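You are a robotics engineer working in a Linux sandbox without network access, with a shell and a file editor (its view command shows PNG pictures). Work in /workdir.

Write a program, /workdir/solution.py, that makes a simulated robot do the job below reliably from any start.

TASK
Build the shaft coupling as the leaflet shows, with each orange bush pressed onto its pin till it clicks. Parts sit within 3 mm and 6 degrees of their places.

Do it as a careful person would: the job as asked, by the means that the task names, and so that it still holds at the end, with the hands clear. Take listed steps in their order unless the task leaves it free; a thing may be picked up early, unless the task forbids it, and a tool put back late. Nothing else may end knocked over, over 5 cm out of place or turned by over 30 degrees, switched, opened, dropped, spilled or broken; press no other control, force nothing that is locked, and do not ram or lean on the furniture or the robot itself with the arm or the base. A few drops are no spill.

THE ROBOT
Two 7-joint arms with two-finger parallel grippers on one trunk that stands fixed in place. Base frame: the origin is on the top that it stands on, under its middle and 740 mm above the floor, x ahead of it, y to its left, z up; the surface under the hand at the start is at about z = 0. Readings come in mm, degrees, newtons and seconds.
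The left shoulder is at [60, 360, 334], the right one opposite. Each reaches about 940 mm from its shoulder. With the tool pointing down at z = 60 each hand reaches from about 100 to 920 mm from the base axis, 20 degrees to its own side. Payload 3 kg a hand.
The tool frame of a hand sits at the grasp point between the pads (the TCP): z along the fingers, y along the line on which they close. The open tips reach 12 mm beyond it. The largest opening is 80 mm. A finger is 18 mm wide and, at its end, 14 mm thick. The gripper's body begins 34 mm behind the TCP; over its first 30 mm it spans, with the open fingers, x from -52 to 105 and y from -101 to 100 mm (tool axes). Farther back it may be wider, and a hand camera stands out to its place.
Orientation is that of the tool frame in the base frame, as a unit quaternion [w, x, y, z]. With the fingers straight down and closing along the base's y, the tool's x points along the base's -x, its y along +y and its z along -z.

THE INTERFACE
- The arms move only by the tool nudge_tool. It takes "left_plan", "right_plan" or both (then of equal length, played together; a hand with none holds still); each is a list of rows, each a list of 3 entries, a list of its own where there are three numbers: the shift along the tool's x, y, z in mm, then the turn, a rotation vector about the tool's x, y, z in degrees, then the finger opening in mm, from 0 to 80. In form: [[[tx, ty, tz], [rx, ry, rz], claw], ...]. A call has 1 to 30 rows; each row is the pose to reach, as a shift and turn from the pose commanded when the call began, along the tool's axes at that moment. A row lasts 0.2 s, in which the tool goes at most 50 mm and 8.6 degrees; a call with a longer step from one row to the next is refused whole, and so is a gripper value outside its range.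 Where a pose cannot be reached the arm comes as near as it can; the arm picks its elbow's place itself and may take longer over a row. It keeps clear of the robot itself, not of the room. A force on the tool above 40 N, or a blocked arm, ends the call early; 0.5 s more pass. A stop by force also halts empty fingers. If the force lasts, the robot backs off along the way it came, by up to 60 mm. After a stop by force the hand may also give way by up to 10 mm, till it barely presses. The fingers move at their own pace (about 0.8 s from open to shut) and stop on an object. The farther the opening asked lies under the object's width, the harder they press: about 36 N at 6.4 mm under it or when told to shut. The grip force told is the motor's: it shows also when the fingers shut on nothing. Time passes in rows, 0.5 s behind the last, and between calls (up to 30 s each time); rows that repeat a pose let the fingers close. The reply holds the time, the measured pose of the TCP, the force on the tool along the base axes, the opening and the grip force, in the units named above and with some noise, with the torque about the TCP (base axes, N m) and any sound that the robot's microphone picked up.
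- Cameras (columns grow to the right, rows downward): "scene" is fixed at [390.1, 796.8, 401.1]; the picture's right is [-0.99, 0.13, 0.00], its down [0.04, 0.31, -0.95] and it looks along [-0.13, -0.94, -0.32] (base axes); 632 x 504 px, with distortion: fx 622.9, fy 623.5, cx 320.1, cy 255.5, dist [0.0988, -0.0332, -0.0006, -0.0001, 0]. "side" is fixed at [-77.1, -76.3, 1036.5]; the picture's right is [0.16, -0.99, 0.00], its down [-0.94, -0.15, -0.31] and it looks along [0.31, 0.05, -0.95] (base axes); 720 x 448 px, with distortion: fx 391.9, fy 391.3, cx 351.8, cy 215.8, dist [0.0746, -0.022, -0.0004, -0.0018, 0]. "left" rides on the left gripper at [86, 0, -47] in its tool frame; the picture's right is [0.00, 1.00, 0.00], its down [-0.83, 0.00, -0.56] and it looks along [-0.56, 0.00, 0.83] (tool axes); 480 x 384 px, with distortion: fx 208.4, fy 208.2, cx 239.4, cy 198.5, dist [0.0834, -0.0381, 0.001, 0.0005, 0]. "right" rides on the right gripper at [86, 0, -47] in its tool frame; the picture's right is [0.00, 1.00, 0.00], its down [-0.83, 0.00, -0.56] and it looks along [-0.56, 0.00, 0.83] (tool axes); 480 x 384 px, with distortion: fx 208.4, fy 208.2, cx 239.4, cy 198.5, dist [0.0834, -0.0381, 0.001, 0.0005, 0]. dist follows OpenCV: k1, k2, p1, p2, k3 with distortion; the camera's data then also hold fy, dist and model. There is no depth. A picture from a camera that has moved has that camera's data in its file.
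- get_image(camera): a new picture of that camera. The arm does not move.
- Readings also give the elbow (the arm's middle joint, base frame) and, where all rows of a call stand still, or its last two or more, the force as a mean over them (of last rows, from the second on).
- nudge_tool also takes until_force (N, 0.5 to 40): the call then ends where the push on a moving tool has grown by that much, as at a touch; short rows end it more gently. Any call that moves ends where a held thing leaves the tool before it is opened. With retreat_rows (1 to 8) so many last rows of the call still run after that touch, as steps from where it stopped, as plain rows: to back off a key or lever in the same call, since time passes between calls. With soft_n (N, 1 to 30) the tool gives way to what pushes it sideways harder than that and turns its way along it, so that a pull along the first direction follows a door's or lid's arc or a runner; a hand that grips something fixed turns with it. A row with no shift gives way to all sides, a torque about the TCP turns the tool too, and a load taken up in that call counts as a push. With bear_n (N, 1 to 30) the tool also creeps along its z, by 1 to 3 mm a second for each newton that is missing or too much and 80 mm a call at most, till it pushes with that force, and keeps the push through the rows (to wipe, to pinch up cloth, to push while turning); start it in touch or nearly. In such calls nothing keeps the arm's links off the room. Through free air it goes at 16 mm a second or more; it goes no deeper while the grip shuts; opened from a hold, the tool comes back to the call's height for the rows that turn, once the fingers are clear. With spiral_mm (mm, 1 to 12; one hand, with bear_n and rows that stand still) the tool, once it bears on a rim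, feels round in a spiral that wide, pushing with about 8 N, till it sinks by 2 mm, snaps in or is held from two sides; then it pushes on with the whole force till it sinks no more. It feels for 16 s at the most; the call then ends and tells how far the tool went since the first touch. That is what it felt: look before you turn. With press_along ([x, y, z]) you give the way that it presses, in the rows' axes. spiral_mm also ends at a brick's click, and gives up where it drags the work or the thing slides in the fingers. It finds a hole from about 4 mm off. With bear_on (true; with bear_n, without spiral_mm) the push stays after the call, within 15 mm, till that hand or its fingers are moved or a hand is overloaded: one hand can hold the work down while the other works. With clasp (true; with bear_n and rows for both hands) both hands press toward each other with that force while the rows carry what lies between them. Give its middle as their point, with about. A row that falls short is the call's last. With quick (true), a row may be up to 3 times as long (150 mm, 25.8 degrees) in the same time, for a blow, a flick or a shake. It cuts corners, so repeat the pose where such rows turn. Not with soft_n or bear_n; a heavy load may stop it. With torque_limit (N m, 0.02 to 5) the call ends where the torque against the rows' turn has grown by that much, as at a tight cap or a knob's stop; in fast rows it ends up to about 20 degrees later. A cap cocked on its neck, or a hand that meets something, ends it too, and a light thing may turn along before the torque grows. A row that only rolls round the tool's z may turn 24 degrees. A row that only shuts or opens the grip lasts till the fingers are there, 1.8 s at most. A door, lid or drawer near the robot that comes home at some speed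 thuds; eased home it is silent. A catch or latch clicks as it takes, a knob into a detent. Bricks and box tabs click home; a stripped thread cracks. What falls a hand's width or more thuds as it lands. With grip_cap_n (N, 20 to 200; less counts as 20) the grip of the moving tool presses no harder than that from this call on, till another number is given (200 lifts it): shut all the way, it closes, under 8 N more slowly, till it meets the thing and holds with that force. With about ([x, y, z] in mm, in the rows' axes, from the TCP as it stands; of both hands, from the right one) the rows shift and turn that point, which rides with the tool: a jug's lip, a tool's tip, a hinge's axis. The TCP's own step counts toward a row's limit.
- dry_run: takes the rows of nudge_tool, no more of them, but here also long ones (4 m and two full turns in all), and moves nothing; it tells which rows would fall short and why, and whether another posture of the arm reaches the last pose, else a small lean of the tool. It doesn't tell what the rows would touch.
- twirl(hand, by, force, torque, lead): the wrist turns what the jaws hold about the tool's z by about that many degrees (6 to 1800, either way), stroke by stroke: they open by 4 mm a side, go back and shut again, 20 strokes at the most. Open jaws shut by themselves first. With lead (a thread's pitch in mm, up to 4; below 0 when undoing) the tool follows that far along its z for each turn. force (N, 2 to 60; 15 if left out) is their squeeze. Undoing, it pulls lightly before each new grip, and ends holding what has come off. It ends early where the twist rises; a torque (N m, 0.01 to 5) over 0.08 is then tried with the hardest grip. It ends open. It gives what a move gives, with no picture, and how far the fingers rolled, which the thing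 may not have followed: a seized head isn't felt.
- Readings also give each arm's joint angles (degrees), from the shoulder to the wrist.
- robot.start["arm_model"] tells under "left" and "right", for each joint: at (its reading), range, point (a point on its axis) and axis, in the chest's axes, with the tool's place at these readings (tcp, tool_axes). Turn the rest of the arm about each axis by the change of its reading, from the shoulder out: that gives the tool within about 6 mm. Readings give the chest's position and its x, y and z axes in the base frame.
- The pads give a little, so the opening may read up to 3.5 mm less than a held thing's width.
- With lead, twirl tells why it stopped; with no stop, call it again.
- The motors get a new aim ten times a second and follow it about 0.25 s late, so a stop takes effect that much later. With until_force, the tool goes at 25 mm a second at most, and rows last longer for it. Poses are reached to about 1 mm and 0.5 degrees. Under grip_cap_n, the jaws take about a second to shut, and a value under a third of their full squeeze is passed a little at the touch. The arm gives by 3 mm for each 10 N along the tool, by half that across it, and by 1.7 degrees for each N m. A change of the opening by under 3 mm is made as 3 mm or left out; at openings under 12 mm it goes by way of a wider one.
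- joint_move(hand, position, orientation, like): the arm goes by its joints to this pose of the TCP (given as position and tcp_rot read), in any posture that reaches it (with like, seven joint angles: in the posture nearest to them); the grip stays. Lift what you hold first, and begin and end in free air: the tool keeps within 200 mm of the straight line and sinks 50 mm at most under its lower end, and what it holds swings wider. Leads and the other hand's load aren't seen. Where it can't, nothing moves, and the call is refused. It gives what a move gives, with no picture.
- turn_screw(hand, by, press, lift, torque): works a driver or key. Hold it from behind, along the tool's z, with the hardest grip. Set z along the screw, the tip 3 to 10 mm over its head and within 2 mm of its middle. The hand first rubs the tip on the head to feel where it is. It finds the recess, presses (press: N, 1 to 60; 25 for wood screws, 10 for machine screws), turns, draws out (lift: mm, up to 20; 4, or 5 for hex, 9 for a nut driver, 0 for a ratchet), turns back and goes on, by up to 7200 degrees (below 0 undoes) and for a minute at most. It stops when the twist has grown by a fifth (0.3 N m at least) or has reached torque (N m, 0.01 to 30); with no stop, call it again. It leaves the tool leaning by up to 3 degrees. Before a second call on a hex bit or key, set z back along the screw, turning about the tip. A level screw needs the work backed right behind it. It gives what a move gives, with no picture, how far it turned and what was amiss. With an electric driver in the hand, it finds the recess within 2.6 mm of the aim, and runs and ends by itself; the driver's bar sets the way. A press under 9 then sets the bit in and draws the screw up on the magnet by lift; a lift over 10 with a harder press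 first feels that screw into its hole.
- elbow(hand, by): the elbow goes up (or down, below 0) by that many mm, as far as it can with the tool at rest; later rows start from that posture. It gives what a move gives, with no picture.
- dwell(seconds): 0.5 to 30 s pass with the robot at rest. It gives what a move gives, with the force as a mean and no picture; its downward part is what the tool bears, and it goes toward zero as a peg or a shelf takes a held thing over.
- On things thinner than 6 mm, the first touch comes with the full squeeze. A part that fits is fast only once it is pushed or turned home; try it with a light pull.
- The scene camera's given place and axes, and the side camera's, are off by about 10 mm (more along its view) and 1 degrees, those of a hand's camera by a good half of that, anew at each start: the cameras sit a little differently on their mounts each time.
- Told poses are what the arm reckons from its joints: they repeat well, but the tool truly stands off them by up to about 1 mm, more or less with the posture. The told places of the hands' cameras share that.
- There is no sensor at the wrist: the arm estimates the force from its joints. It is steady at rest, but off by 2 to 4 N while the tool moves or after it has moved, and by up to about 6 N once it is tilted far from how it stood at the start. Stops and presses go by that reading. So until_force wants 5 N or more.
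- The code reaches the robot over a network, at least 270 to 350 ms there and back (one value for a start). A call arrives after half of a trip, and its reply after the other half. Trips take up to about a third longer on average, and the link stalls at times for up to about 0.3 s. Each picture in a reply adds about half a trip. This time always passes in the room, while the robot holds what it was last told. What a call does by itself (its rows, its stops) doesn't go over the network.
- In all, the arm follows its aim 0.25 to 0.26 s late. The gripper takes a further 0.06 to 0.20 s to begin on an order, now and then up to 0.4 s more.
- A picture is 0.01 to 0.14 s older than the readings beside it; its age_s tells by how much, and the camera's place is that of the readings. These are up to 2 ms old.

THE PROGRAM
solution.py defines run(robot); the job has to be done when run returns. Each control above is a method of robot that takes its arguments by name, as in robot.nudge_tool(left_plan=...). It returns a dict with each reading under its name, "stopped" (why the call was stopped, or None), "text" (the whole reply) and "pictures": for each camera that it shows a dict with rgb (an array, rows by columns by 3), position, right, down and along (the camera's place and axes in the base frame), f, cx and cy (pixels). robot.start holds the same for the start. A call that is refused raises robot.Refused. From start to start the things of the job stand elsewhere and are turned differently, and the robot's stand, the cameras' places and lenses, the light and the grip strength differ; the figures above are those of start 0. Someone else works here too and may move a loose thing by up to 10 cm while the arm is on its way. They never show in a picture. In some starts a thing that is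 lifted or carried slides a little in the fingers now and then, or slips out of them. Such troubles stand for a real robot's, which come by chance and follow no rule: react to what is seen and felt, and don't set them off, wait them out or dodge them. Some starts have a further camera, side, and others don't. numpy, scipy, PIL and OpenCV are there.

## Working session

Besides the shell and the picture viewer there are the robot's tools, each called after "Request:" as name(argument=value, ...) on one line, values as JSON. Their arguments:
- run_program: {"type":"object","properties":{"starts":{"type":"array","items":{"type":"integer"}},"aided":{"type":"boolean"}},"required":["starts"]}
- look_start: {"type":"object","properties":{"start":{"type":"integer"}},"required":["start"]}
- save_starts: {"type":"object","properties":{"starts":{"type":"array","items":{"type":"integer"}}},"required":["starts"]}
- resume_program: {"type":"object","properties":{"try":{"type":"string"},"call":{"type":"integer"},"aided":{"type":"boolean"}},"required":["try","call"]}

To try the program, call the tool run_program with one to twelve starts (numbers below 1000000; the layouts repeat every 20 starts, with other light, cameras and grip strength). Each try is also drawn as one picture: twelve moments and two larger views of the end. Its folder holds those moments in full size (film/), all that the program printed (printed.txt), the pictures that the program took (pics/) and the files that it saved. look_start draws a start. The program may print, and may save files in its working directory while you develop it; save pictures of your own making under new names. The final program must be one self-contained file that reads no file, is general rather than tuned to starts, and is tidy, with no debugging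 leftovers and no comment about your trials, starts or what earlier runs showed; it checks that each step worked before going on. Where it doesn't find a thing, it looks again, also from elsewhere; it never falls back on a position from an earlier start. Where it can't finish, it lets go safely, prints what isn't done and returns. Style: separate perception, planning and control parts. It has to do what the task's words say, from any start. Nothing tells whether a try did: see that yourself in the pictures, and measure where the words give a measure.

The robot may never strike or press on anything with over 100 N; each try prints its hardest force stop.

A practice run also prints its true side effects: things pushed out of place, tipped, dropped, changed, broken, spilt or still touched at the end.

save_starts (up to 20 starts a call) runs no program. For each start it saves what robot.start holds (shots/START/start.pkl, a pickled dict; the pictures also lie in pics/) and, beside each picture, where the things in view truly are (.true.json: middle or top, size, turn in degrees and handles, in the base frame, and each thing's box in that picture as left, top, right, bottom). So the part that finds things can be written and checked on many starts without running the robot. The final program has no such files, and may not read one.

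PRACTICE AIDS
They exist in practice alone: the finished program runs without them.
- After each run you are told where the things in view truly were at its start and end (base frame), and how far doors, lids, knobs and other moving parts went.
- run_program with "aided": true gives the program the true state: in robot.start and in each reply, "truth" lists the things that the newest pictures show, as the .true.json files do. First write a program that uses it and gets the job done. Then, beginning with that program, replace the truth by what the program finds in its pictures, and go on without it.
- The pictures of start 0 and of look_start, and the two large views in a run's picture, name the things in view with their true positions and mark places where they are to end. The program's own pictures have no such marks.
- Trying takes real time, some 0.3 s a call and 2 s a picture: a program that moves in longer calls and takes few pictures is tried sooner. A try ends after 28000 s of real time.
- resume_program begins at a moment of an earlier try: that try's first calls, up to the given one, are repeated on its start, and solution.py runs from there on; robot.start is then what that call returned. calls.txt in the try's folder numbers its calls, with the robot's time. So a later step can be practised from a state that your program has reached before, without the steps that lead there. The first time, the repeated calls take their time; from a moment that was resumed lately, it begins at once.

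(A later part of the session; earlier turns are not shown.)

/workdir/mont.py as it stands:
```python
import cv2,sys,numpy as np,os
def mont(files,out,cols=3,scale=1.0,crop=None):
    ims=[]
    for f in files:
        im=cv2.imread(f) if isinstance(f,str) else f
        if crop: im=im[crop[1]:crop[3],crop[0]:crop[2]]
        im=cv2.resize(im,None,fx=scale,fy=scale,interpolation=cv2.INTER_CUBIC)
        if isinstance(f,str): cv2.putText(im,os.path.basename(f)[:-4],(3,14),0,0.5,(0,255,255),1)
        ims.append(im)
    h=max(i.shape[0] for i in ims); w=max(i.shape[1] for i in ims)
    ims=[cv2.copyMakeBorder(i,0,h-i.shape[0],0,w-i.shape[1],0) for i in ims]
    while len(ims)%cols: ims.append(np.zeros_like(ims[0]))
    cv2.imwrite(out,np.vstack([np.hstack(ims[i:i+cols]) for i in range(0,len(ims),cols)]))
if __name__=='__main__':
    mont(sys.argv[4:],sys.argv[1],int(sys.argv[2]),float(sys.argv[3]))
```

```bash
cd /workdir; cat src/20_view* src/21_fit*
```

```text
# =============================================================================
# Perception
# =============================================================================


def ramp(value, low, high):
    """0 at low, 1 at high, linear between."""
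    return np.clip((value - low) / (high - low), 0, 1)


def against_mat(rgb):
    """The picture divided by the mat's local colour, which takes out light and colour cast."""
    picture = rgb.astype(np.float32) + 4
    small = cv2.resize(picture, None, fx=0.125, fy=0.125, interpolation=cv2.INTER_AREA)
    tint = np.log(small[..., ::2] / small[..., 1:2])
    green = (tint[..., 0] < -0.12) & (tint[..., 1] < 0.2) & (tint[..., 1] < -0.6 * tint[..., 0])
    if green.sum() < 20:
        green[:] = True
    usual = np.median(tint[green], 0)
    weight = (np.abs(tint - usual).max(-1) < 0.1) & green
    weight = (weight if weight.sum() >= 20 else green).astype(np.float32)
    overall = (small * weight[..., None]).sum((0, 1)) / weight.sum()
    total = cv2.GaussianBlur(small * weight[..., None], (0, 0), 4) + 0.01 * overall
    mat = total / (cv2.GaussianBlur(weight, (0, 0), 4)[..., None] + 0.01)
    return picture / cv2.resize(mat, rgb.shape[1::-1], interpolation=cv2.INTER_LINEAR)


def colour_maps(rgb):
    """Per material, how surely each pixel shows it (0 to 1), and a channel that has its edges."""
    relative = against_mat(rgb)
    r, g, b = cv2.split(cv2.GaussianBlur(relative, (0, 0), 0.7))
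    red, blue = np.log((r + 0.08) / (g + 0.08)), np.log((b + 0.08) / (g + 0.08))
    strength, hue = np.hypot(red, blue), np.degrees(np.arctan2(-blue, red))
    plain = ramp(blue, 0.3, 0.2) * ramp(blue, -0.4, -0.25) * ramp(red, 0.65, 0.5)
    evidence = {
        "mat": ramp(np.abs(red), 0.2, 0.12) * ramp(np.abs(blue), 0.2, 0.12) * ramp(g, 0.45, 0.6),
        "dark": ramp(g - 1.1 * np.clip(red, 0, 0.3), 0.66, 0.48) * plain,
        "orange": ramp(strength, 0.5, 0.68) * ramp(np.abs(hue - 22), 21, 15),
        "brass": ramp(strength, 0.4, 0.58) * ramp(np.abs(hue - 62), 23, 17),
        "steel": ramp(r, 1.05, 1.35) * ramp(red, 0.1, 0.2) * plain,
    }
    r, g, b = cv2.split(relative)
    edges = {"dark": 0.3 * r - g - 0.3 * b, "orange": 0.4 * (r - g) - 0.8 * b,
             "brass": 0.2 * (r + g) - 1.1 * b, "steel": 0.5 * r}
    return evidence, edges


def finger_solids(place, rot, opening):
    """The two fingers, each as a tip and a widening root."""
    solids = []
    for side in (-1, 1):
        inner = opening / 2
        for (z0, y0, x0), (z1, y1, x1) in (((12, 14, 9), (-7, 16, 9.5)), ((-7, 16, 9.5), (-40, 35, 12))):
            planes = [([0, inner, z0], [0, -1, 0]), ([0, 0, z0], [0, 0, 1]), ([0, 0, z1], [0, 0, -1]),
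                      ([0, inner + y0, z0], [0, z0 - z1, y1 - y0]),
                      ([x0, 0, z0], [z0 - z1, 0, x1 - x0]), ([-x0, 0, z0], [z1 - z0, 0, x1 - x0])]
            axes = rot * [1, side, 1]
            solids.append(Convex([(place + axes @ p, axes @ n) for p, n in planes],
                                 place + axes @ [0, inner + y1 / 2, (z0 + z1) / 2], 28))
    return solids


class Mount:
    """Where a hand's camera sits in the tool frame: first as told, then as measured."""

    def __init__(self, picture, place, rot):
        self.told = rot.T @ picture_axes(picture)
        self.turn = self.told.copy()
        self.offset = rot.T @ (np.asarray(picture["position"]) - place)


def picture_axes(picture):
    axes = np.stack([picture["right"], picture["down"], picture["along"]], 1)
    return Rotation.from_matrix(axes).as_matrix()


class View:
    """One picture of a hand camera, with the pose it was taken from."""

    def __init__(self, picture, mount, place, opening):
        self.mount, self.place = mount, np.asarray(place, float)
        self.rot = picture_axes(picture) @ mount.told.T
        self.in_the_way = finger_solids(self.place, self.rot, opening)
        self.focal = np.array([picture["f"], picture.get("fy", picture["f"])])
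        self.middle = np.array([picture["cx"], picture["cy"]])
        self.lens = picture.get("dist", np.zeros(5))
        self.size = np.array(picture["rgb"].shape[1::-1])
        self.evidence, self.edges = colour_maps(picture["rgb"])
        self.brightness = self.edges["steel"]

    @property
    def eye(self):
        return self.place + self.rot @ self.mount.offset

    @property
    def axes(self):
        return self.rot @ self.mount.turn

    def distort(self, flat):
        k1, k2, p1, p2, k3 = self.lens
        x, y = flat[..., 0], flat[..., 1]
        square = np.minimum(x * x + y * y, 2.4)
        gain = 1 + square * (k1 + square * (k2 + square * k3))
        return np.stack([x * gain + 2 * p1 * x * y + p2 * (square + 2 * x * x),
                         y * gain + 2 * p2 * x * y + p1 * (square + 2 * y * y)], -1)

    def project(self, points):
        local = (points - self.eye) @ self.axes
        flat = np.clip(local[..., :2] / np.maximum(local[..., 2:], 1e-3), -5, 5)
        return self.distort(flat) * self.focal + self.middle

    def on_plane(self, pixels, height):
        """The points at a height that the pixels look at."""
        wanted = (pixels - self.middle) / self.focal
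        flat = wanted
        for _ in range(6):
            flat = flat + wanted - self.distort(flat)
        rays = np.concatenate([flat, np.ones_like(flat[..., :1])], -1) @ self.axes.T
        return self.eye + rays * (height - self.eye[2]) / np.minimum(rays[..., 2:], -0.02)

    def in_frame(self, pixels, border=3):
        return np.all((pixels > border) & (pixels < self.size - 1 - border), -1)

    def sees(self, points, solids=(), margin=1.5):
        """Which points are in the picture and behind neither the hand nor the solids."""
        seen = self.in_frame(self.project(points))
        seen[seen] = ~shadowed(self.in_the_way + list(solids), self.eye, points[seen], margin)
        return seen

    def blind_to(self, material, solids):
        """The same view, without a material's evidence where the hand or the solids account for it."""
        evidence, view = self.evidence[material].copy(), copy(self)
        pixels = np.argwhere(evidence > 0)[:, ::-1]
        known = pixels[shadowed(self.in_the_way + solids, self.eye, self.on_plane(pixels, 0), 2.5)]
        evidence[known[:, 1], known[:, 0]] = 0
        view.evidence = {**self.evidence, material: evidence}
        return view

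    @staticmethod
    def sample(channel, pixels):
        return ndimage.map_coordinates(channel, [pixels[..., 1], pixels[..., 0]], order=1, mode="nearest")

def silhouette(part, eye, grow=0.0):
    """Points of a part's outline as seen from the eye, with their tangents and outward normals."""
    shape = part.shape
    shown = []
    for radius, low, high in shape.sections[-1:] if part.kind == "bar" else shape.sections:
        inner = max(low, shape.bevel), min(high, shape.height - shape.bevel)
        shown.append((radius + grow, inner[0] - grow, inner[1] + grow))
        if inner != (low, high) and grow == 0:
            shown.append((radius - shape.bevel, low, high))
    eye_local = (eye - part.place) @ part.rot
    out = []
    for radius, low, high in shown:
        radial = heading(np.linspace(0, 2 * np.pi, int(16 + 1.2 * radius), endpoint=False))
        facing = radial @ eye_local > radius
        for height, sign in ((low, -1), (high, 1)):
            rim = radial[facing != (sign * (eye_local[2] - height) > 0)]
            out.append([radius * rim + height * UP, np.cross(UP, rim), rim + sign * UP])
        if np.hypot(*eye_local[:2]) > radius:
            grazing = np.arccos(radius / np.hypot(*eye_local[:2])) * np.array([-1, 1])
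            sides = heading(np.arctan2(eye_local[1], eye_local[0]) + grazing)
            heights = np.linspace(low, high, int((high - low) / 3) + 3)[1:-1]
            sides, heights = np.repeat(sides, len(heights), 0), np.tile(heights, 2)[:, None]
            out.append([radius * sides + heights * UP, np.tile(UP, (len(sides), 1)), sides])
    points, tangents, normals = (np.concatenate(column) @ part.rot.T for column in zip(*out))
    points += part.place
    own = [Cylinder(part.along(a), part.along(b), r) for r, a, b in shown]
    keep = ~shadowed(own, eye, points + 0.3 * unit(normals), depth=np.inf)
    return points[keep], tangents[keep], normals[keep]


def face_rims(part, eye, grow=0.0):
    """As silhouette, for the rims of a part's upper faces, where their bevels end: of its holes, bore and outside."""
    shape = part.shape
    circles = [(np.array([0, 0, top]), radius + grow, 1) for radius, _, top in shape.sections]
    if shape.bore:
        circles.append((np.array([0, 0, shape.height]), shape.bore - grow, -1))
    if shape.holes:
        circles += [(centre, shape.holes - grow, -1) for centre in (part.holes() - part.place) @ part.rot]
    out = []
    for centre, radius, sign in circles:
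        radial = heading(np.linspace(0, 2 * np.pi, int(14 + radius), endpoint=False))
        out.append([centre - shape.bevel * UP + radius * radial, np.cross(UP, radial), sign * radial])
    points, tangents, normals = (np.concatenate(column) @ part.rot.T for column in zip(*out))
    points += part.place
    flange = (points - part.place) @ part.axis < shape.height - 5
    keep = ~(flange & shadowed(part.solids()[1:], eye, points, 1.5))
    return points[keep], tangents[keep], normals[keep]


def outline(part, eye, grow=0.0):
    """The edges by which a part is known. Steel sides mirror the mat, so are left out."""
    return (face_rims if part.shape.material == "steel" else silhouette)(part, eye, grow)


def bore_shows(bush, view, solids):
    """How plainly (0 to 1) the end of a bush that faces the camera has its dark bore; 1 where the view cannot tell."""
    mouth = bush.along(bush.shape.height * ((view.eye - bush.middle) @ bush.axis > 0))
    if abs(unit(view.eye - mouth) @ bush.axis) < 0.45 or not view.sees(mouth[None], solids)[0]:
        return 1.0
    circle = heading(np.arange(8) * np.pi / 4) @ bush.rot.T
    bore, face = (view.sample(view.brightness, view.project(mouth + radius * circle)) for radius in (2.0, 6.3))
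    return ramp(1 - bore.mean() / np.median(face), 0.02, 0.2)


def likeness(part, views, solids):
    """How well a part explains the pictures (1 at best), and how many whole views of it that rests on."""
    total = weight = 0.0
    for view in views:
        if not view.in_frame(view.project(part.middle), -20):
            continue
        inner, outer = outline(part, view.eye, -2.0)[0], outline(part, view.eye, 3.0)[0]
        seen_in, seen_out = view.sees(inner, solids), view.sees(outer, solids)
        share = min(seen_in.mean(), seen_out.mean())
        if share > 0.25:
            evidence = view.evidence[part.shape.material]
            fill = view.sample(evidence, view.project(inner[seen_in])).mean()
            leak = view.sample(evidence, view.project(outer[seen_out])).mean()
            # A bush has nearly the same outline standing as lying.
            total += share * (fill - leak) * (0.3 + 0.7 * bore_shows(part, view, solids) if part.kind == "bush" else 1.0)
            weight += share
    return total / max(weight, 1e-9), weight


def edge_misses(part, view, solids, reach):
    """Outline points, how far (px) the picture's edge lies outside each, and its change per mm moved."""
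    points, tangents, normals = outline(part, view.eye)
    seen = view.sees(points, solids, 2.5)
    points, tangents, normals = points[seen], tangents[seen], normals[seen]
    pixels = view.project(points)
    slopes = (view.project(points[:, None] + 0.1 * np.eye(3)) - pixels[:, None]) / 0.1
    across = unit(np.einsum("ni,nij->nj", tangents, slopes)[:, ::-1] * [1, -1])
    gains = np.einsum("nij,nj->ni", slopes, across)
    sign = np.sign((gains * normals).sum(1))[:, None]
    steps = np.arange(-reach - 1.5, reach + 1.6, 0.25)
    profile = view.sample(view.edges[part.shape.material], pixels[:, None] + (sign * across)[:, None] * steps[:, None])
    fall = -4 * ndimage.gaussian_filter1d(profile, 2.5, axis=1, order=1)
    best = 5 + (fall * np.exp(-0.25 * (steps / reach) ** 2))[:, 5:-5].argmax(1)
    before, peak, after = (fall[np.arange(len(best)), best + k] for k in (-1, 0, 1))
    misses = steps[best] + 0.25 * np.clip(0.5 * (before - after) / np.minimum(before - 2 * peak + after, -1e-6), -1, 1)
    found = (peak > 0.05) & (peak >= before) & (peak >= after)
    return points[found], misses[found], (sign * gains)[found]


def robust_step(slopes, misses, sigmas, drift):
    """The change of the unknowns that best removes the misses, given their spreads and drift so far."""
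    prior = 1 / np.square(sigmas)
    weights = np.ones(len(misses))
    for scale in (2.0, 1.0, 0.6, 0.45, 0.45):
        weighted = slopes.T * weights
        step = np.linalg.solve(weighted @ slopes + np.diag(prior), weighted @ misses - prior * drift)
        weights = 1 / (1 + ((misses - slopes @ step) / scale) ** 2)
    return step


def twist_slopes(points, gains, pivot, basis):
    """How the misses change with a shift along, and a turn about, each axis of the basis."""
    return np.hstack([gains @ basis, np.cross(points - pivot, gains) @ basis])


ON_TABLE = (20, 20, 1e-4, 1e-6, 1e-6, 0.5)
RESTING = (20, 20, 0.4, 1e-6, 1e-6, 0.5)
LEVEL = (20, 20, 20, 1e-6, 1e-6, 0.5)
FREE = (20, 20, 20, 0.3, 0.3, 0.3)


def fit_group(parts, views, solids, sigmas=ON_TABLE, reaches=(4, 3, 2), basis=np.eye(3), pivot=None):
    """The parts moved as one onto their edges in the views; sigmas say how freely they shift and turn."""
    views = [view for view in views if view.in_frame(view.project(parts[0].middle), -30)]
    sigmas, drift = np.r_[sigmas, [0.3] * len(parts)], np.zeros(6 + len(parts))
    for reach in reaches if views else ():
        centre = parts[0].middle if pivot is None else pivot
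        slopes, misses = [], []
        for index, part in enumerate(parts):
            others = list(solids) + solids_of(other for other in parts if other is not part)
            for view in views:
                points, miss, gains = edge_misses(part, view, others, reach)
                # Blur and shadow thicken each part all round by an unknown amount.
                thicker = np.tile(np.arange(len(parts)) == index, (len(miss), 1))
                slopes.append(np.c_[twist_slopes(points, gains, centre, basis), thicker])
                misses.append(miss)
        step = robust_step(np.concatenate(slopes), np.concatenate(misses), sigmas, drift)
        parts = [part.moved(basis @ step[:3], rotvec_matrix(basis @ step[3:6]), centre) for part in parts]
        drift[:6] += step[:6]
    return parts


def fit_part(part, *args, **options):
    return fit_group([part], *args, **options)[0]


def fit_held(held, view, solids):
    """A held part (in the tool frame) as a view shows it; it is taken to slide mainly downward."""
    part, drops = held.seen_from(view.place, view.rot), np.arange(-6, 16.0)
    scores = np.array([likeness(part.moved(-drop * UP), [view], solids)[0] for drop in drops])
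    drop = drops[scores > scores.max() - 0.06].mean()
    if abs(drop) > 2.8 and scores.max() > max(scores[drops == 0] + 0.2, 0.5):
        part = part.moved(-drop * UP)
    if held.shape.holes:
        part = fit_part(part, [view], solids, (2, 2, 0.03, 0.01, 0.05, 0.1), basis=axis_turn(yaw_of(view.rot), 2), pivot=view.place)
    return part.in_frame_of(view.place, view.rot)


def calibrate(mount, sightings):
    """Corrects a camera's mount so that all views show the lower half in one place; returns that.

    Each sighting is a view, the lower half as that view alone puts it, and how
    far (mm) the arm's own reckoning of its place may be off against the first view.
    """
    flange = sightings[0][1]
    yaw = yaw_about_z(flange.rot)
    flange = standing(flange.kind, [*flange.place[:2], 0], yaw)
    marks = [view.project(standing(own.kind, own.place, yaw + wrap(yaw_about_z(own.rot) - yaw, HOLE_PITCH)).holes())
             for view, own, _ in sightings]
    sigmas = np.r_[[8] * 3, [0.02] * 3, 50, 50, 0.01, 1e-6, 1e-6, 1, np.repeat([s for _, _, s in sightings], 3)]
    drift = np.zeros(len(sigmas))
    for reach in (0, 0, 0, 4, 3, 2, 2):
        slopes, misses = [], []
        for index, (view, _, _) in enumerate(sightings):
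            own = slice(12 + 3 * index, 15 + 3 * index)
            seen = flange.moved(drift[own])
            points, miss, gains = edge_misses(seen, view, (), reach) if reach else point_misses(seen.holes(), view, marks[index])
            rows = np.zeros((len(miss), len(sigmas)))
            rows[:, :6] = -twist_slopes(points, gains, view.eye, view.rot)
            rows[:, 6:12] = twist_slopes(points, gains, flange.place, np.eye(3))
            rows[:, own] = gains
            slopes.append(rows)
            misses.append(miss)
        step = robust_step(np.concatenate(slopes), np.concatenate(misses), sigmas, drift)
        mount.offset, mount.turn = mount.offset + step[:3], rotvec_matrix(step[3:6]) @ mount.turn
        flange = flange.moved(step[6:9], rotvec_matrix(step[9:12]), flange.place)
        drift += step
    return flange


def point_misses(points, view, targets):
    """As edge_misses, for points whose places in the picture are known."""
    pixels = view.project(points)
    slopes = (view.project(points[:, None] + 0.1 * np.eye(3)) - pixels[:, None]) / 0.1
    return np.repeat(points, 2, 0), (targets - pixels).ravel(), slopes.transpose(0, 2, 1).reshape(-1, 3)
```

```bash
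cd /workdir; cat src/22_find* src/23_scene*
```

```text
# The part of the bench that is searched, as a grid of points 2 mm apart.
CELL = 2.0
BENCH = np.stack(np.meshgrid(np.arange(-40, 720, CELL), np.arange(-620, 620, CELL), [0.0], indexing="ij"), -1)[:, :, 0]


def top_down(view, channel, height):
    """A channel of a view as it falls on the bench grid at a height, and where the view sees that."""
    pixels = view.project(BENCH + height * UP).astype(np.float32)
    coarse = BENCH[::3, ::3] + height * UP
    seen = view.in_frame(pixels[::3, ::3])
    seen[seen] = ~shadowed(view.in_the_way, view.eye, coarse[seen], 6)
    seen = cv2.erode(seen.astype(np.uint8), np.ones((3, 3))).repeat(3, 0).repeat(3, 1)[:len(BENCH), :BENCH.shape[1]]
    return cv2.remap(channel, pixels, None, cv2.INTER_LINEAR), seen > 0


def match_half(kind, view, solids, floor=0.0):
    """The coupling half that matches one view best, by its bright face with six holes, and its score."""
    shape = SHAPES[kind]
    face, seen = top_down(view, view.evidence["steel"], floor + shape.sections[0][2])
    face = np.where(seen, face, 0.5).astype(np.float32)
    grid = np.stack(np.mgrid[-30:31, -30:31], -1) * CELL
    radius = np.linalg.norm(grid, axis=-1)
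    around = (radius > shape.radius + 3) & (radius < shape.radius + 9)
    yaws, scores = np.arange(6) * HOLE_PITCH / 6, []
    for yaw in yaws:
        holes = HOLE_CIRCLE * heading(yaw + np.arange(6) * HOLE_PITCH)[:, :2]
        to_hole = np.linalg.norm(grid[:, :, None] - holes, axis=-1).min(-1) - shape.holes
        metal, hole = (to_hole > 1.5) & (radius > 24) & (radius < shape.radius - 2), to_hole < -1
        scores.append(cv2.filter2D(face, -1, metal / metal.sum() - 0.65 * hole / hole.sum() - 0.35 * around / around.sum()))
    best = np.max(scores, 0)
    peaks = np.argwhere((best == cv2.dilate(best, np.ones((21, 21)))) & (best > 0.45))
    found = []
    for i, j in peaks:
        part = standing(kind, BENCH[i, j] + floor * UP, yaws[np.argmax([score[i, j] for score in scores])])
        if view.sees(part.holes(), solids).sum() >= 4:
            part = fit_part(part, [view], solids, LEVEL, (6, 4, 3, 2))
            found.append((likeness(part, [view], solids), part))
    return max(((score * min(1, weight / 0.7), part) for (score, weight), part in found),
               key=itemgetter(0), default=(0.0, None))


def mean_map(views, material, height):
    """A material's evidence on the bench grid, averaged over the views; NaN where none sees."""
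    total = count = 0.0
    for view in views:
        value, seen = top_down(view, view.evidence[material], height)
        total, count = total + value * seen, count + seen
    return np.where(count > 0, total / np.maximum(count, 1), np.nan)


def patches(mask, width):
    """The grid points of each connected patch of a mask that is at least so wide (mm)."""
    kernel = np.ones((int(width / CELL) | 1,) * 2)
    count, labels = cv2.connectedComponents(cv2.morphologyEx(mask.astype(np.uint8), cv2.MORPH_OPEN, kernel))
    return [BENCH[labels == label] for label in range(1, count)]


def box_around(points, height):
    centre, size, angle = cv2.minAreaRect(points[:, :2].astype(np.float32))
    return Box(centre, np.array(size) + CELL, (0, height), np.radians(angle))


def covered(solids, height, margin):
    """The cells of the bench grid that lie within the solids, at a height."""
    return clearance(solids, (BENCH + height * UP)[:, :, None]) < margin


def find_leaflet(views, solids):
    """The leaflet's easel as a wedge, from the long straight edge where it hides the mat."""
    width, depth, height = LEAFLET_SIZE
    mat = mean_map(views, "mat", 1)
    hidden = ndimage.binary_opening((mat < 0.3) & ~covered(solids, 5, 10), np.ones((int(0.45 * depth / CELL), 15)))
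    before = np.roll(cv2.blur(np.nan_to_num(mat), (1, 9)), 6, 0) > 0.6
    front = BENCH[hidden & ~np.roll(hidden, 1, 0) & before]
    best = front[:0]
    for bearing in np.radians(np.arange(-40, 40.1, 0.5)):
        ahead = front @ heading(bearing)
        counts, bins = np.histogram(ahead, np.arange(0, 1000, 2.0))
        line = front[np.abs(ahead - bins[np.convolve(counts, [1, 1, 1], "same").argmax()] - 1) < 3]
        best = line if len(line) > len(best) else best
    if len(best) * CELL < 0.4 * width:
        return None
    back = unit([1, -np.polyfit(best[:, 1], best[:, 0], 1)[0], 0])
    side = np.cross(UP, back)
    across = best @ side
    across = across[np.abs(across - np.median(across)) < 0.7 * width]
    if np.ptp(across) > 1.15 * width:
        return None
    half = width / 2 + abs(width - np.ptp(across)) / 2
    foot = back * ((best @ back).mean() - 3) + side * (across.min() + across.max()) / 2
    return Convex([(foot, depth * UP - height * back), (foot + depth * back, back), (height * UP, UP), (foot, -UP),
                   (foot + half * side, side), (foot - half * side, -side)],
                  foot + depth / 2 * back + height / 2 * UP, np.linalg.norm([half, depth / 2, height / 2]))


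def top_height(points, views):
    """The height at which the views agree best on the pattern of a pale thing's top."""
    heights, spreads = np.arange(8, 61, 2.0), []
    for height in heights:
        at = points + height * UP
        values = np.array([np.where(v.sees(at), v.sample(v.evidence["steel"], v.project(at)), np.nan) for v in views])
        values = values[:, np.isfinite(values).sum(0) > 1]
        spreads.append(np.nanvar(values, 0).mean() if values.size else 0.0)
    return heights[::-1][np.argmin(spreads[::-1])]


def find_plate(views, flange):
    """The fixture's plate and its bolts, turned so that they cover the least of what shows as mat."""
    near = np.linalg.norm(BENCH - flange.place, axis=-1) < np.hypot(*PLATE_SIZE) / 2
    points, mat = BENCH[near] + UP, np.nan_to_num(mean_map(views, "mat", PLATE_HEIGHT)[near])
    plate = min((Box(flange.place, PLATE_SIZE, (0, PLATE_HEIGHT), yaw) for yaw in np.radians(np.arange(180))),
                key=lambda box: mat[box.distance(points) < 0].mean())
    corners = [flange.place + plate.rot @ ((plate.half - BOLT_INSET) * [i, j, 0]) for i in (-1, 1) for j in (-1, 1)]
    return [plate] + [Cylinder(corner, corner + BOLT_HEIGHT * UP, 8) for corner in corners]


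def find_furniture(views, flange, solids):
    """Boxes around what is fixed to the bench: the pale blocks, their tabs and the fixture's plate."""
    mat = mean_map(views, "mat", 4)
    pale = (mean_map(views, "steel", 4) > 0.45) & (mat < 0.08) & ~covered(solids + flange.solids(), 4, 25)
    pale = ndimage.binary_fill_holes(pale)
    inside = cv2.dilate((mat > 0.5).astype(np.uint8), np.ones((5, 5))) > 0
    inside = ndimage.binary_fill_holes(inside)
    bodies = [p for p in patches(pale & inside, 34) if len(p) * CELL ** 2 < 200 ** 2]
    boxes = [box_around(points, top_height(points[::3], views) + BLOCK_SLACK) for points in bodies]
    boxes += [box_around(points, TAB_HEIGHT) for points in patches(pale & inside & ~covered(boxes, 4, 1), 9)
              if clearance(boxes, points) < 6]
    return boxes + find_plate(views, flange)


def find_pits(views, boxes):
    """Discs over the holes in the tops of the pale blocks."""
    pits = []
    for box in boxes:
        top = box.top - BLOCK_SLACK
        for points in patches((mean_map(views, "steel", top) < 0.6) & (box.distance(BENCH + box.centre[2] * UP) < -5), 5):
            centre = points.mean(0) + top * UP
            pits.append(Cylinder(centre - UP, centre + UP, CELL * np.sqrt(len(points) / np.pi) + 1.5))
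    return pits


def blobs(view, kind, solids):
    """Each patch that has the colour and size of a kind of part and lies outside the solids: its pixels, and the share of mat round it."""
    shape = SHAPES[kind]
    mask = view.blind_to(shape.material, solids).evidence[shape.material] > 0.5
    mask = cv2.morphologyEx(mask.astype(np.uint8), cv2.MORPH_OPEN, np.ones((2, 2)))
    _, labels, stats, _ = cv2.connectedComponentsWithStats(mask)
    for label in np.flatnonzero(stats[1:, cv2.CC_STAT_AREA] > 20) + 1:
        blob = (labels == label).astype(np.uint8)
        pixels = np.argwhere(blob)[:, ::-1].astype(float)
        scale = (view.on_plane(pixels.mean(0), shape.height / 2) - view.eye) @ view.axes[:, 2] / view.focal[0]
        length = np.ptp(pixels, axis=0).max() * scale
        if len(pixels) * scale ** 2 > shape.radius ** 2 and length < 3 * max(shape.height, shape.radius):
            around = np.argwhere(cv2.dilate(blob, np.ones((25, 25))) > cv2.dilate(blob, np.ones((9, 9))))[:, ::-1]
            around = around[~shadowed(view.in_the_way + solids, view.eye, view.on_plane(around, 0), 2.5)]
            yield pixels, view.evidence["mat"][around[:, 1], around[:, 0]].sum() / max(len(around), 1)


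def guesses(kind, view, pixels, floor, spread=(0,)):
    """Poses at rest on a floor in which a part would give a blob: standing first, then lying."""
    shape = SHAPES[kind]
    _, low, high = shape.sections[-1] if kind == "bar" else (0, 0, shape.height)
    centre = view.on_plane(pixels.mean(0), floor + (low + high) / 2)
    yield standing(kind, [*centre[:2], floor])
    if kind == "ring":
        return
    points = view.on_plane(pixels, floor + shape.radius)[:, :2]
    longest = np.linalg.eigh(np.cov(points.T))[1][:, 1]
    for turn in {"pin": [*spread, *np.add(spread, 180)], "bush": (0, 45, 90, 135), "bar": range(0, 360, 30)}[kind]:
        bearing = np.arctan2(longest[1], longest[0]) + np.radians(turn)
        back = (low + high - shape.height) / 2 * heading(bearing)
        yield lying(kind, np.array([*points.mean(0), floor]) - back, bearing)


def mat_around(part, views, solids):
    """The share of the bench around a part that shows as mat, in the view where it is greatest."""
    ring = part.middle * [1, 1, 0] + (part.shape.height / 2 + 25) * heading(np.arange(24) * np.pi / 12)
    shares = [0.0]
    for view in views:
        seen = view.sees(ring, solids + part.solids())
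        if seen.sum() > 5:
            shares.append(view.sample(view.evidence["mat"], view.project(ring[seen])).mean())
    return max(shares)


def rests_on(part, solids):
    """Whether a part touches the solids or the mat without being sunk in them."""
    spheres = part.spheres()
    return clearance(solids + [TABLE], spheres[:, :3]) > -4 and clearance(solids + [TABLE], spheres[:, :3], spheres[:, 3]) < 3


def best_guess(kind, view, pixels, views, solids):
    """The score and the pose on the mat that explain a blob best in all views."""
    def judged(part):
        part = fit_part(part, views, solids, RESTING)
        score, weight = likeness(part, views, solids)
        return score * min(1.0, weight / 0.8) * min(1.0, mat_around(part, views, solids) / 0.85) * rests_on(part, solids), part

    poses, best = list(guesses(kind, view, pixels, 0.0)), (0.0, None)
    for part in poses:
        if best[0] < 0.85 and likeness(part, [view], solids)[0] > 0.15:
            best = max(best, judged(fit_part(part, [view], solids, reaches=(5, 3))), key=itemgetter(0))
    if 0.3 < best[0] < 0.75:
        # A shadow or a close neighbour draws the blob's middle off the part.
        shifted = [poses[0].moved(np.array([x, y, 0])) for x in range(-9, 10, 3) for y in range(-9, 10, 3)]
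        best = max(best, judged(max(shifted, key=lambda part: likeness(part, views, solids)[0])), key=itemgetter(0))
    return best


def find_parts(kind, views, solids, expected=0):
    """The parts of a kind that the views show on the mat outside the known solids; any beyond those expected must show plainly."""
    if kind == "upper half":
        matches = [match_half(kind, view, solids)[1] for view in views]
        fitted = [fit_part(part, views, solids, RESTING) for part in matches if part is not None]
        scored = [(likeness(part, views, solids)[0], part) for part in fitted]
    else:
        scored, sure = [], []
        for view in views:
            for pixels, mat in list(blobs(view, kind, solids + solids_of(sure))):
                score, part = best_guess(kind, view, pixels, views, solids + solids_of(sure)) if mat > 0.6 else (0.0, None)
                scored.append((score, part))
                if score > 0.8:
                    sure.append(part)
    found = []
    for score, part in sorted(scored, key=itemgetter(0), reverse=True):
        if (score > (0.55 if len(found) < expected else 0.75)
                and all(np.linalg.norm(part.middle - other.middle) > 1.5 * part.shape.radius for other in found)):
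            found.append(part)
    return found


def perch_guesses(kind, view, supports):
    """Poses on or beside the supports in which a part would explain what a view shows."""
    if kind == "upper half":
        yield from filter(None, (match_half(kind, view, (), floor)[1] for floor in (0.0, 16.0, 75.0)))
        return
    for pixels, _ in blobs(view, kind, []):
        foot = view.on_plane(pixels.mean(0), 0)
        floors = {0.0} | {support.top for support in supports if shadowed([support], view.eye, foot[None], 4)[0]}
        for floor in floors:
            yield from (part for part in guesses(kind, view, pixels, floor, spread=(0, -30, 30))
                        if clearance(supports, part.middle[None]) < part.shape.height)


def find_perched(kind, views, solids, supports, marks):
    """A list with the part, if any, that rests on or against the supports; the marks are what else may look like it."""
    views = [view.blind_to(SHAPES[kind].material, marks) for view in views]
    best = (0.55, None)
    for view in views:
        scored = [(likeness(part, views, solids), part) for part in perch_guesses(kind, view, supports)]
        for _, part in sorted(scored, key=lambda entry: -entry[0][0] * entry[0][1])[:4]:
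            part = fit_part(fit_part(part, views, solids, LEVEL, (6, 4)), views, solids, FREE)
            score, weight = likeness(part, views, solids)
            if rests_on(part, solids):
                best = max(best, (score * min(1.0, weight / 1.4), part), key=itemgetter(0))
    return [best[1]] if best[1] else []

class Scene:
    """What is known of the bench: its furniture, the loose parts and the coupling so far."""

    SEARCH_ORDER = ("upper half", "ring", "bush", "bar", "pin")

    def __init__(self, robot_solids):
        self.robot_solids = robot_solids
        self.leaflet, self.furniture, self.pits = None, [], []
        self.built, self.loose, self.clicks = [], [], []

    @property
    def flange(self):
        return self.built[0]

    def fitted(self, kind):
        return [part for part in self.built if part.kind == kind]

    def things(self, *without):
        """The solids of all that stands on the bench, but for the given parts."""
        parts = [part for part in self.built + self.loose if part not in without]
        return [self.leaflet] * bool(self.leaflet) + self.furniture + solids_of(parts)

    def solids(self, *without):
        """All that can hide a part or be in the hand's way, but for the given parts."""
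        return self.robot_solids + self.things(*without)

    def ceiling(self):
        return max([PARTS_HEIGHT] + [part.heights[1] for part in self.built + self.loose])

    def room(self):
        """What a travelling arm keeps clear of."""
        return [Convex([(self.ceiling() * UP, UP)]), WALL, self.leaflet or LEAFLET_ZONE]

    def to_do(self):
        """How many parts of each kind are still to be fitted, in the order of the leaflet."""
        return {kind: count - len(self.fitted(kind)) for kind, count in STEPS.items() if len(self.fitted(kind)) < count}

    def near(self, place, radius):
        """The loose parts within a radius of a place, the nearest first."""
        distances = {part: np.hypot(*(part.middle - place)[:2]) for part in self.loose}
        return sorted((part for part in self.loose if distances[part] < radius), key=distances.get)

    def missing(self):
        """The kind of each part that the coupling takes and whose place is not known."""
        return [kind for kind, count in STEPS.items() for _ in range(count - sum(p.kind == kind for p in self.built + self.loose))]

    def strays(self):
        """The loose parts that have come to rest on the coupling."""
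        return [part for part in self.near(self.flange.place, 65) if part.heights[1] > self.flange.shape.height + 5]

    def unclicked(self):
        return [bush for bush in self.fitted("bush") if all(np.linalg.norm(bush.place - place) > 15 for place in self.clicks)]

    def furnish(self, views):
        """Finds the leaflet and the fixed things; tells whether the leaflet was seen."""
        self.leaflet = find_leaflet(views, self.robot_solids + self.flange.solids())
        self.furniture, self.loose = [], []
        self.loose = find_parts("upper half", views, self.solids(), 1)[:1]
        self.furniture = find_furniture(views, self.flange, self.solids(self.flange))
        self.pits = find_pits(views, [solid for solid in self.furniture if isinstance(solid, Box) and solid.top > PLATE_HEIGHT])
        return self.leaflet is not None

    def gone(self, part, views):
        """Whether the views show that a loose part is no longer where it was."""
        others = self.solids(part)
        score, weight = likeness(part, views, others)
        if weight < 0.6 or score > 0.6:
            return False
        found = fit_part(part, views, others)
        return likeness(found, views, others)[0] < 0.5 or np.linalg.norm(found.middle - part.middle) > 5

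    def differs(self, view):
        """Whether a part has left, or come to, the bench near the hand."""
        return (any(self.gone(part, [view]) for part in self.near(view.place, 150))
                or any(np.hypot(*(part.middle - view.place)[:2]) < 150
                       for kind in self.to_do() for part in find_parts(kind, [view], self.solids())))

    def update(self, views):
        """Forgets the loose parts that have gone and takes in those that are new."""
        self.loose = [part for part in self.loose if not self.gone(part, views)]
        for kind in self.SEARCH_ORDER:
            if kind in self.to_do():
                self.loose += find_parts(kind, views, self.solids(), self.missing().count(kind))

    def search_perches(self, views):
        """Looks for the missing parts on the furniture and on the coupling's halves."""
        for kind in dict.fromkeys(self.missing()):
            halves = [part for part in self.built + self.loose if part.shape.holes]
            supports = [solid for solid in self.furniture if isinstance(solid, Box)] + solids_of(halves)
            marks = [solid for solid in self.solids(*halves) if solid not in supports]
            if SHAPES[kind].material == "dark":
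                marks += self.pits + [pit for half in halves for pit in half.pits()]
            self.loose += find_perched(kind, views, self.solids(), supports, marks)

    def refine(self, view):
        """Corrects the places of the loose parts under the hand from a close view."""
        for part in self.near(view.place, 110):
            others = self.solids(part)
            found = fit_part(part, [view], others)
            score, weight = likeness(found, [view], others)
            if score > 0.7 and weight > 0.7:
                part.place, part.rot = found.place, found.rot

    def measure_coupling(self, views):
        """Fits the coupling as built so far to close views, in the reckoning of the arm that took them."""
        level = [part.moved(-self.flange.place[2] * UP) for part in self.built]
        found = fit_group(level, views, self.solids(*self.built), (3, 3, 0.5, 1e-6, 1e-6, 0.1), (5, 4, 3, 2))
        for part, measured in zip(self.built, found):
            part.place, part.rot = measured.place, measured.rot

    def in_seat(self, seat, views):
        """The part as the views show it in a seat, how well it explains them, and how many whole views that rests on."""
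        others = self.solids(seat)
        found = fit_part(seat, views, others, (1, 1, 1e-4, 1e-6, 1e-6, 0.03), (3, 2, 2))
        return (found, *likeness(found, views, others))

    def check_seats(self, views):
        """Corrects which seats of the latest steps count as filled, where the views show the coupling."""
        views = [view for view in views if np.hypot(*(view.eye - self.flange.place)[:2]) < 220
                 and view.in_frame(view.project(self.flange.holes())).sum() > 3]
        if not views:
            return
        self.measure_coupling(views)
        for part in self.fitted(self.built[-1].kind) if len(self.built) > 1 else ():
            _, score, weight = self.in_seat(part, views)
            if score < 0.3 and weight > 1.5:
                self.built.remove(part)
        for seat in self.seats(next(iter(self.to_do()))) if self.to_do() else ():
            found, score, weight = self.in_seat(seat, views)
            if seat.kind in self.missing() and score > 0.5 and weight > 0.4:
                on_the_spigot = seat.kind == "ring" and np.linalg.norm(found.place - seat.place) > RING_PLAY
                (self.loose if on_the_spigot else self.built).append(found)

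    def seats(self, kind):
        """The poses in which the next part of a kind would be home."""
        flange, height = self.flange, SEATS[kind][0]
        if kind == "pin":
            centres = flange.holes()
        elif kind == "bush":
            centres = [pin.place for pin in self.fitted("pin")]
        else:
            centres = [(self.fitted("upper half") or [flange])[0].place]
        taken = [part.place for part in self.fitted(kind)]
        return [standing(kind, [x, y, flange.place[2] + height], yaw_about_z(flange.rot))
                for x, y, _ in centres if all(np.hypot(x - p[0], y - p[1]) > 10 for p in taken)]

    def measure_seat(self, seat, views):
        """A seat as close views show it: on the coupling, and there on the part that guides the next one."""
        self.measure_coupling(views)
        guides = self.fitted({"bush": "pin", "bar": "upper half"}.get(seat.kind))
        if guides:
            guide = min(guides, key=lambda part: np.linalg.norm(part.place - seat.place))
            guide.place = fit_part(guide, views, self.solids(guide), (1, 1, 1e-4, 1e-6, 1e-6, 0.03), (2, 2)).place
        return min(self.seats(seat.kind), key=lambda other: np.linalg.norm(other.place - seat.place))

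    def free_places(self, kind, near, avoid):
        """Spots of open mat, some way apart, where a part can be put down: the best first."""
        grid = BENCH[110:260:8, 150:470:8].reshape(-1, 3)
        gap = clearance(self.solids(), grid[:, None] + 6 * UP, horizon=110.0) - SHAPES[kind].radius
        cost = np.linalg.norm(grid - near, axis=1) - 5 * gap + 1e3 * (gap < 30)
        for place in avoid:
            cost += 1e3 * (np.hypot(*(grid - place)[:, :2].T) < 140)
        spots = []
        for _ in range(6):
            spots.append(grid[cost.argmin()])
            cost += 1e4 * (np.linalg.norm(grid - spots[-1], axis=1) < 60)
        return spots
```

```bash
cd /workdir; cat devtail.py; cat dev.py; cat sm.py; cat ed.py; cp -r src bak/b020; ls runs; ls runs/020_start94 | head -20
```

```text
# ---- dev harness (not part of the final program) ----
import pickle, sys, time, traceback
_real_run = run
def run(robot):
    LOG = open('log.txt', 'w', buffering=1); V = []; S = dict(n=0, truth=None, t=0, job=None); t0 = time.time()
    np.set_printoptions(precision=1, suppress=True, linewidth=200)
    def who():
        f, out = sys._getframe(2), []
        while f:
            if f.f_code.co_name in ('take','seat','push_in','confirm','press','put_down','look_around','calibrate','survey','park','rise','line_up','recover','search','look_with_load','release','grip','rake','inspect'): out.append(f.f_code.co_name)
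            f = f.f_back
        return '<'.join(out[:2])
    def say(*a): print(*a, file=LOG)
    class Proxy:
        start, Refused = robot.start, robot.Refused
        def __getattr__(self, name):
            def call(**k):
                S['n'] += 1
                try: r = getattr(robot, name)(**k)
                except robot.Refused as e: say(S['n'], name, who(), 'REFUSED', e); raise
                h = k.get('hand') or k.get('camera') or ('left' if 'left_plan' in k else 'right')
                ex = [l for l in r['text'].split('\n') if not l.startswith(('time_s','left_','right_','chest','left joints','right joints','stops so far','taken'))]
                if name == 'get_image': S['pic'] = r['pictures'][h]; S['truth'] = r.get('truth'); say(S['n'], 'look', h[0], who(), 'view', len(V))
                elif name == 'dry_run':
                    if 'fall short' in r['text']: say(S['n'], 'dry', ex)
                else:
                    A = S['job'].rig.arms[h]
                    goal = k['position'] if 'position' in k else A.aim + A.aim_rot @ k[h + '_plan'][-1][0]
                    q = np.array(r[h + '_joint angles'])
                    say(S['n'], 'jm' if 'like' in k else 'go', h[0], who(), 't%.0f' % r['time_s'], np.array(goal), 'err', np.array(r[h + '_position']) - goal, 'F', r[h + '_wrist_force'], 'w', r[h + '_width'],
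                        ('q %s dq %.0f' % (q.round().astype(int), np.abs(q - k['like']).max())) if 'like' in k else '', [e[:150] for e in ex] or '')
                return r
            return call
    NAME = {'ring':'brass','bush':'orange','upper half':'upper','bar':'line','pin':'drive','lower half':'lower'}
    def err(p):
        T = [t for t in S['truth'] or [] if t['name'].startswith(NAME[p.kind])]
        if not T: return '%s %s' % (p.kind, p.middle)
        t = min(T, key=lambda t: np.linalg.norm(np.array(t['centre']) - p.middle))
        return '%s %s off %s tilt %.0f/%s%s' % (p.kind, p.middle, p.middle - t['centre'], np.degrees(np.arccos(np.clip(p.axis[2], -1, 1))), t['tilt'], ' yaw %.1f' % wrap(np.degrees(yaw_about_z(p.rot)) - t['yaw'], 30) if p.shape.holes else '')
    def after(cls, name, fn):
        old = getattr(cls, name)
        def new(self, *a, **k):
            r = old(self, *a, **k); fn(self, r, *a); return r
        setattr(cls, name, new)
    pk = lambda p: p and (p.kind, p.place.copy(), p.rot.copy())
    def looked(arm, v):
        sc = S['job'].scene
        V.append(dict(n=S['n'], hand=arm.hand, who=who(), pic={k: (cv2.imencode('.png', x)[1] if k == 'rgb' else x) for k, x in S['pic'].items()}, place=arm.place, rot=arm.rot, width=arm.width, truth=S['truth'], held=pk(arm.held),
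                      built=[pk(p) for p in sc.built], loose=[pk(p) for p in sc.loose], furniture=[(type(s).__name__, vars(s)) for s in sc.furniture], pits=[vars(s) for s in sc.pits], leaflet=sc.leaflet and vars(sc.leaflet)))
    after(Arm, 'look', looked)
    after(Arm, 'grip', lambda a, r, h, reach: say('   GRIP', r, a.taken_by and a.taken_by.hold.name, 'held', h.place, h.axis * 57.3, err(h.seen_from(a.place, a.rot))))
    after(Handler, 'look_with_load', lambda s, r: say('   HELD', s.rig.arm.held.place, s.rig.arm.held.axis * 57.3, err(s.rig.arm.carried)))
    after(Scene, 'measure_seat', lambda s, r, *a: say('   SEAT', r.place, err(s.flange)))
    after(Job, 'confirm', lambda s, r, *a: say('   DONE', err(s.scene.built[-1]), 'click', s.rig.arm.clicked, 'real %.0f' % (time.time() - t0)))
    def lf(s, r, *a):
        t = [t for v in V for t in v['truth'] or [] if t['name'] == 'leaflet']
        say('   LEAFLET', s.leaflet and s.leaflet.centre, t and t[0]['centre'], 'pits', len(s.pits), 'furniture', [(*b.centre[:2].round().tolist(), round(float(b.top))) for b in s.furniture if isinstance(b, Box)])
    after(Scene, 'furnish', lf)
    def perch(*a):
        r = find_perched0(*a)
        for p in r: say('   PERCHED', err(p), np.array(likeness(p, a[1], a[2])) * 100)
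        return r
    find_perched0 = globals()['find_perched']; globals()['find_perched'] = perch
    oa = Job.advance
    def advance(s):
        if time.time() - t0 > LIMIT: print('DEV: time limit'); return False
        return oa(s)
    Job.advance = advance
    if DROP:
        rng, seat0, dropped = np.random.default_rng(int(abs(robot.start['left_position'][1]) * 10)), Handler.seat, []
        def seat(s):
            arm, sc = s.rig.arm, s.scene; kind = arm.held.kind
            if dropped.count(kind) >= DROP.get(kind, 0) or rng.uniform() > 0.6: return seat0(s)
            dropped.append(kind)
            boxes = [b for b in sc.furniture if isinstance(b, Box) and b.top > 11]
            u = rng.uniform()
            at = sc.flange.place + rng.normal(0, 35, 3) if u < 0.5 else boxes[rng.integers(len(boxes))].centre + rng.normal(0, 20, 3) if u < 0.7 else arm.place + rng.uniform(0, 0.6) * (sc.flange.place - arm.place)
            at = np.array([*at[:2], arm.place[2] + 5])
            s.rig.go_over(s.rig.choices([Reach(None, at, axis_turn(a, 2) @ arm.rot, 0, abs(a), top=at[2]) for a in np.radians(np.arange(-180, 180, 30))]))
            say('   FORCED DROP', kind, arm.place)
            arm.held = None; arm.set_fingers(arm.width + 15); arm.set_fingers(0.0)
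            raise Setback('forced drop of a ' + kind)
        Handler.seat = seat
    after(Scene, 'update', lambda s, r, *a: say('   SCENE', ' '.join('%s%s(%d,%d,%d)' % (p.kind[:2], '' if p.upright else '_', *p.middle) for p in s.loose), 'built', len(s.built), 'missing', s.missing()))
    after(Rig, 'go_over', lambda s, r, *a: say('   REACH', r and (r.part and r.part.kind, r.hand, r.place, 'yaw %.0f tilt %.0f cost %.1f' % (np.degrees(yaw_of(r.rot)), np.degrees(np.arccos(min(1, -r.rot[2, 2]))), r.cost), round(r.opening), r.slanted, r.hold.name)) if r is None or r.part else None)
    old = Setback.__init__
    Setback.__init__ = lambda s, m: (old(s, m), say('!!! SETBACK', m))[0]
    oi = Job.__init__
    def init(s, r): S['job'] = s; oi(s, r)
    Job.__init__ = init
    try: _real_run(Proxy())
    except Exception: say(traceback.format_exc()); print(traceback.format_exc()[-300:])
    finally:
        pickle.dump(dict(views=V, mounts={h: vars(a.mount) for h, a in S['job'].rig.arms.items()}), open('views.pkl', 'wb'))
        print('calls', S['n'], 'views', len(V), 'real %.0f s' % (time.time() - t0), 'cpu %.0f' % time.process_time())
import pickle,sys,glob,time
for f in sorted(glob.glob('src/[0-3]*.py')): exec(compile(open(f).read(),f,'exec'))
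from mont import mont
np.set_printoptions(precision=2,suppress=True,linewidth=200)
def q2R(q): return Rotation.from_quat([q[1],q[2],q[3],q[0]]).as_matrix()
LOGS=['runs/008_start18','runs/009_start5']+['runs/010_start%d'%s for s in (2,3,9,10,12,13)]
def load(d):
    L=pickle.load(open(d+'/log.pkl','rb')); M={}; V=[]; T={}
    for l in L:
        h=l['cam']
        if h not in HANDS: continue
        p=np.array(l['state'][h+'_position'])
        if h not in M: M[h]=Mount(l['pic'],p,q2R(l['state'][h+'_tcp_rot']))
        v=View(l['pic'],M[h],p,l['state'][h+'_width']); v.tag=l['tag']; v.hand=h; v.rgb=l['pic']['rgb']; v.truth=l['truth']; V.append(v)
        for t in l['truth'] or []: T[(t['name'],tuple(t['centre']))]=t
    return V,M,list(T.values())
def classes(v):
    col=dict(mat=(40,70,40),dark=(255,0,255),orange=(0,90,255),brass=(0,255,255),steel=(230,230,230),blue=(255,80,0))
    return np.clip(sum(v.evidence[k][...,None]*np.array(c) for k,c in col.items()),0,255).astype(np.uint8)
def bgr(v): return v.rgb[...,::-1].copy()
def mask(v,solids):
    u=np.stack(np.meshgrid(np.arange(v.size[0]),np.arange(v.size[1])),-1).reshape(-1,2).astype(float)
    return shadowed(solids,v.eye,v.on_plane(u,0)).reshape(v.size[::-1])
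def draw_mask(im,m,c=(0,0,255)):
    im[m&~ndimage.binary_erosion(m)]=c; return im
def loadcal(d):
    V,M,T=load(d)
    for h,(o,t) in pickle.load(open(d+'/mount.pkl','rb')).items(): M[h].offset,M[h].turn=o,t
    return V,M,T
class Run:
    """A logged try: R=Run(dir); R.view(i), R.scene(i), R.held(i)."""
    def __init__(s,d):
        d=glob.glob('runs/'+d+'*')[0] if not d.startswith('runs') else d
        L=pickle.load(open(d+'/views.pkl','rb')); s.V=L['views']; s.M={}
        for h,m in L['mounts'].items(): s.M[h]=Mount.__new__(Mount); s.M[h].__dict__.update(m)
        for (dd,h),(o,t) in pickle.load(open('mounts_new.pkl','rb')).items():
            if dd==d: s.M[h].offset,s.M[h].turn=o,t
        s.mp=MotionPlanner(pickle.load(open('shots/0/start.pkl','rb'))); s.mp.posture=dict(s.mp.parked)
    def view(s,i):
        e=s.V[i]; pic=dict(e['pic']); pic['rgb']=cv2.imdecode(pic['rgb'],1); v=View(pic,s.M[e['hand']],e['place'],e['width']); v.rgb=pic['rgb']; v.truth=e['truth']; v.who=e['who']; return v
    def held(s,i): return s.V[i]['held'] and Part(*s.V[i]['held'])
    def scene(s,i):
        e=s.V[i]; sc=Scene(s.mp.fixed); sc.built=[Part(*p) for p in e['built']]; sc.loose=[Part(*p) for p in e['loose']]
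        def mk(n,d): c=globals()[n]; o=c.__new__(c); o.__dict__.update(d); o.top=o.centre[2]+np.ravel(getattr(o,'half',0))[-1]; return o
        sc.furniture=[mk(*f) for f in e['furniture']]; sc.pits=[mk('Cylinder',d) for d in e.get('pits',[])]; sc.leaflet=e['leaflet'] and mk('Convex',e['leaflet']); return sc
def draw(im,v,p,c=(0,0,255),k=1):
    for u in v.project(outline(p,v.eye)[0]): cv2.circle(im,tuple(int(round(a)) for a in (u+.5)*k-.5),1,c,-1)
    return im
def true_of(v,p):
    N={'ring':'brass','bush':'orange','upper half':'upper','bar':'line','pin':'drive','lower half':'lower'}
    return min((t for t in v.truth or [] if t['name'].startswith(N[p.kind])),key=lambda t:np.linalg.norm(t['centre']-p.middle),default=None)
# short summary of a batch: python sm.py 018
import sys,glob,re
for d in sorted(glob.glob('runs/%s*'%sys.argv[1])):
    L=open(d+'/log.txt').read().split('\n'); out=[]; n=0
    for l in L:
        m=re.match(r'(\d+) ',l)
        if m: n=int(m[1])
        if 'GRIP' in l: w=l.split(); k=re.search(r'\] (ring|pin|bush|upper|bar)',l)[1]; out.append(k[:2]+{'FIT':'','STAND':'^','SHIFT':'~','None':''}[w[2]]+('' if w[1]=='True' else '?'))
        elif 'DONE' in l: out[-1]+='+' if 'bush' not in l or 'click True' in l else '+(noclick)'
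        elif 'SETBACK' in l: out.append('[%d %s]'%(n,l[12:]))
        elif 'PERCHED' in l: out.append('<perch %d>'%n)
        elif 'Traceback' in l: out.append('CRASH')
        elif ' dry ' in l: out.append('dry%d'%n)
        elif 'REFUSED' in l: out.append('ref%d'%n)
        elif 'REACH None' in l: out.append('noreach%d'%n)
        elif ' press ' in l and 'look' in l: out.append('press%d'%n)
        elif 'spiral' in l or 'since the first touch' in l: out.append('spiral%d'%n)
    print(d[5:],n,' '.join(out))
def sub(path, old, new, count=1):
    path = path if '/' in path or path.endswith('.py') else __import__('glob').glob('src/%s*.py' % path)[0]
    s = open(path).read(); assert old in s, (path, old); open(path, 'w').write(s.replace(old, new, count))
def between(path, a, b, new):
    path = path if '/' in path or path.endswith('.py') else __import__('glob').glob('src/%s*.py' % path)[0]
    s = open(path).read(); i = s.index(a); j = len(s) if b is None else s.index(b, i); open(path, 'w').write(s[:i] + new + s[j:])
002_start0
003_start0
004_start0
005_start0
006_start1
007_start10
007_start12
007_start13
007_start15
007_start18
007_start2
007_start3
007_start5
007_start6
007_start9
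008_start18
009_start5
010_start10
010_start12
010_start13
010_start2
010_start3
010_start9
011_start20
012_start21
013_start23
013_start24
013_start25
013_start38
014_start23
015_start21
016_start21
016_start25
016_start29
017_start40
017_start42
017_start43
017_start44
017_start47
017_start50
017_start56
017_start58
018_start43
019_start60
019_start62
019_start64
019_start65
019_start67
019_start70
019_start76
019_start77
019_start78
019_start79
020_start81
020_start83
020_start86
020_start88
020_start91
020_start92
020_start94
020_start95
calls.txt
film
film.png
log.txt
pics
printed.txt
solution.py
views.pkl
```

```bash
cd /workdir; grep -n "" runs/020_start94/log.txt | awk -F: '{print}' | grep -E "^[0-9]+:(4[5-7][0-9]) |REACH|GRIP" | tail -40 | cut -c1-330; echo; grep REFUSED runs/020_start92/log.txt | cut -c1-400; grep -l REFUSED runs/01[789]*/log.txt
```

```text
729:   REACH None
754:   REACH None
775:   REACH None
789:   REACH None
811:   REACH None
831:   REACH None
832:   REACH None
862:   REACH None
880:   REACH None
899:   REACH None
920:   REACH None
934:   REACH None
942:   REACH None
956:   REACH None
963:   REACH None
974:   REACH None
978:   REACH None
1000:   REACH None
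1014:   REACH None
1022:   REACH None
1025:   REACH None
1036:   REACH None
1044:   REACH None
1049:   REACH None
1050:   REACH None
1054:   REACH None
1058:   REACH None
1063:   REACH None
1064:   REACH None
1067:   REACH None
1068:   REACH None
1071:   REACH None
1072:   REACH None
1074:   REACH None
1075:   REACH None
1077:   REACH None
1078:   REACH None
1100:   REACH None
1109:   REACH None
1128:   REACH None

327 joint_move put_down REFUSED it found no way there; nothing moved
328 joint_move put_down REFUSED it found no way there; nothing moved
329 joint_move put_down REFUSED it found no way there; nothing moved
```

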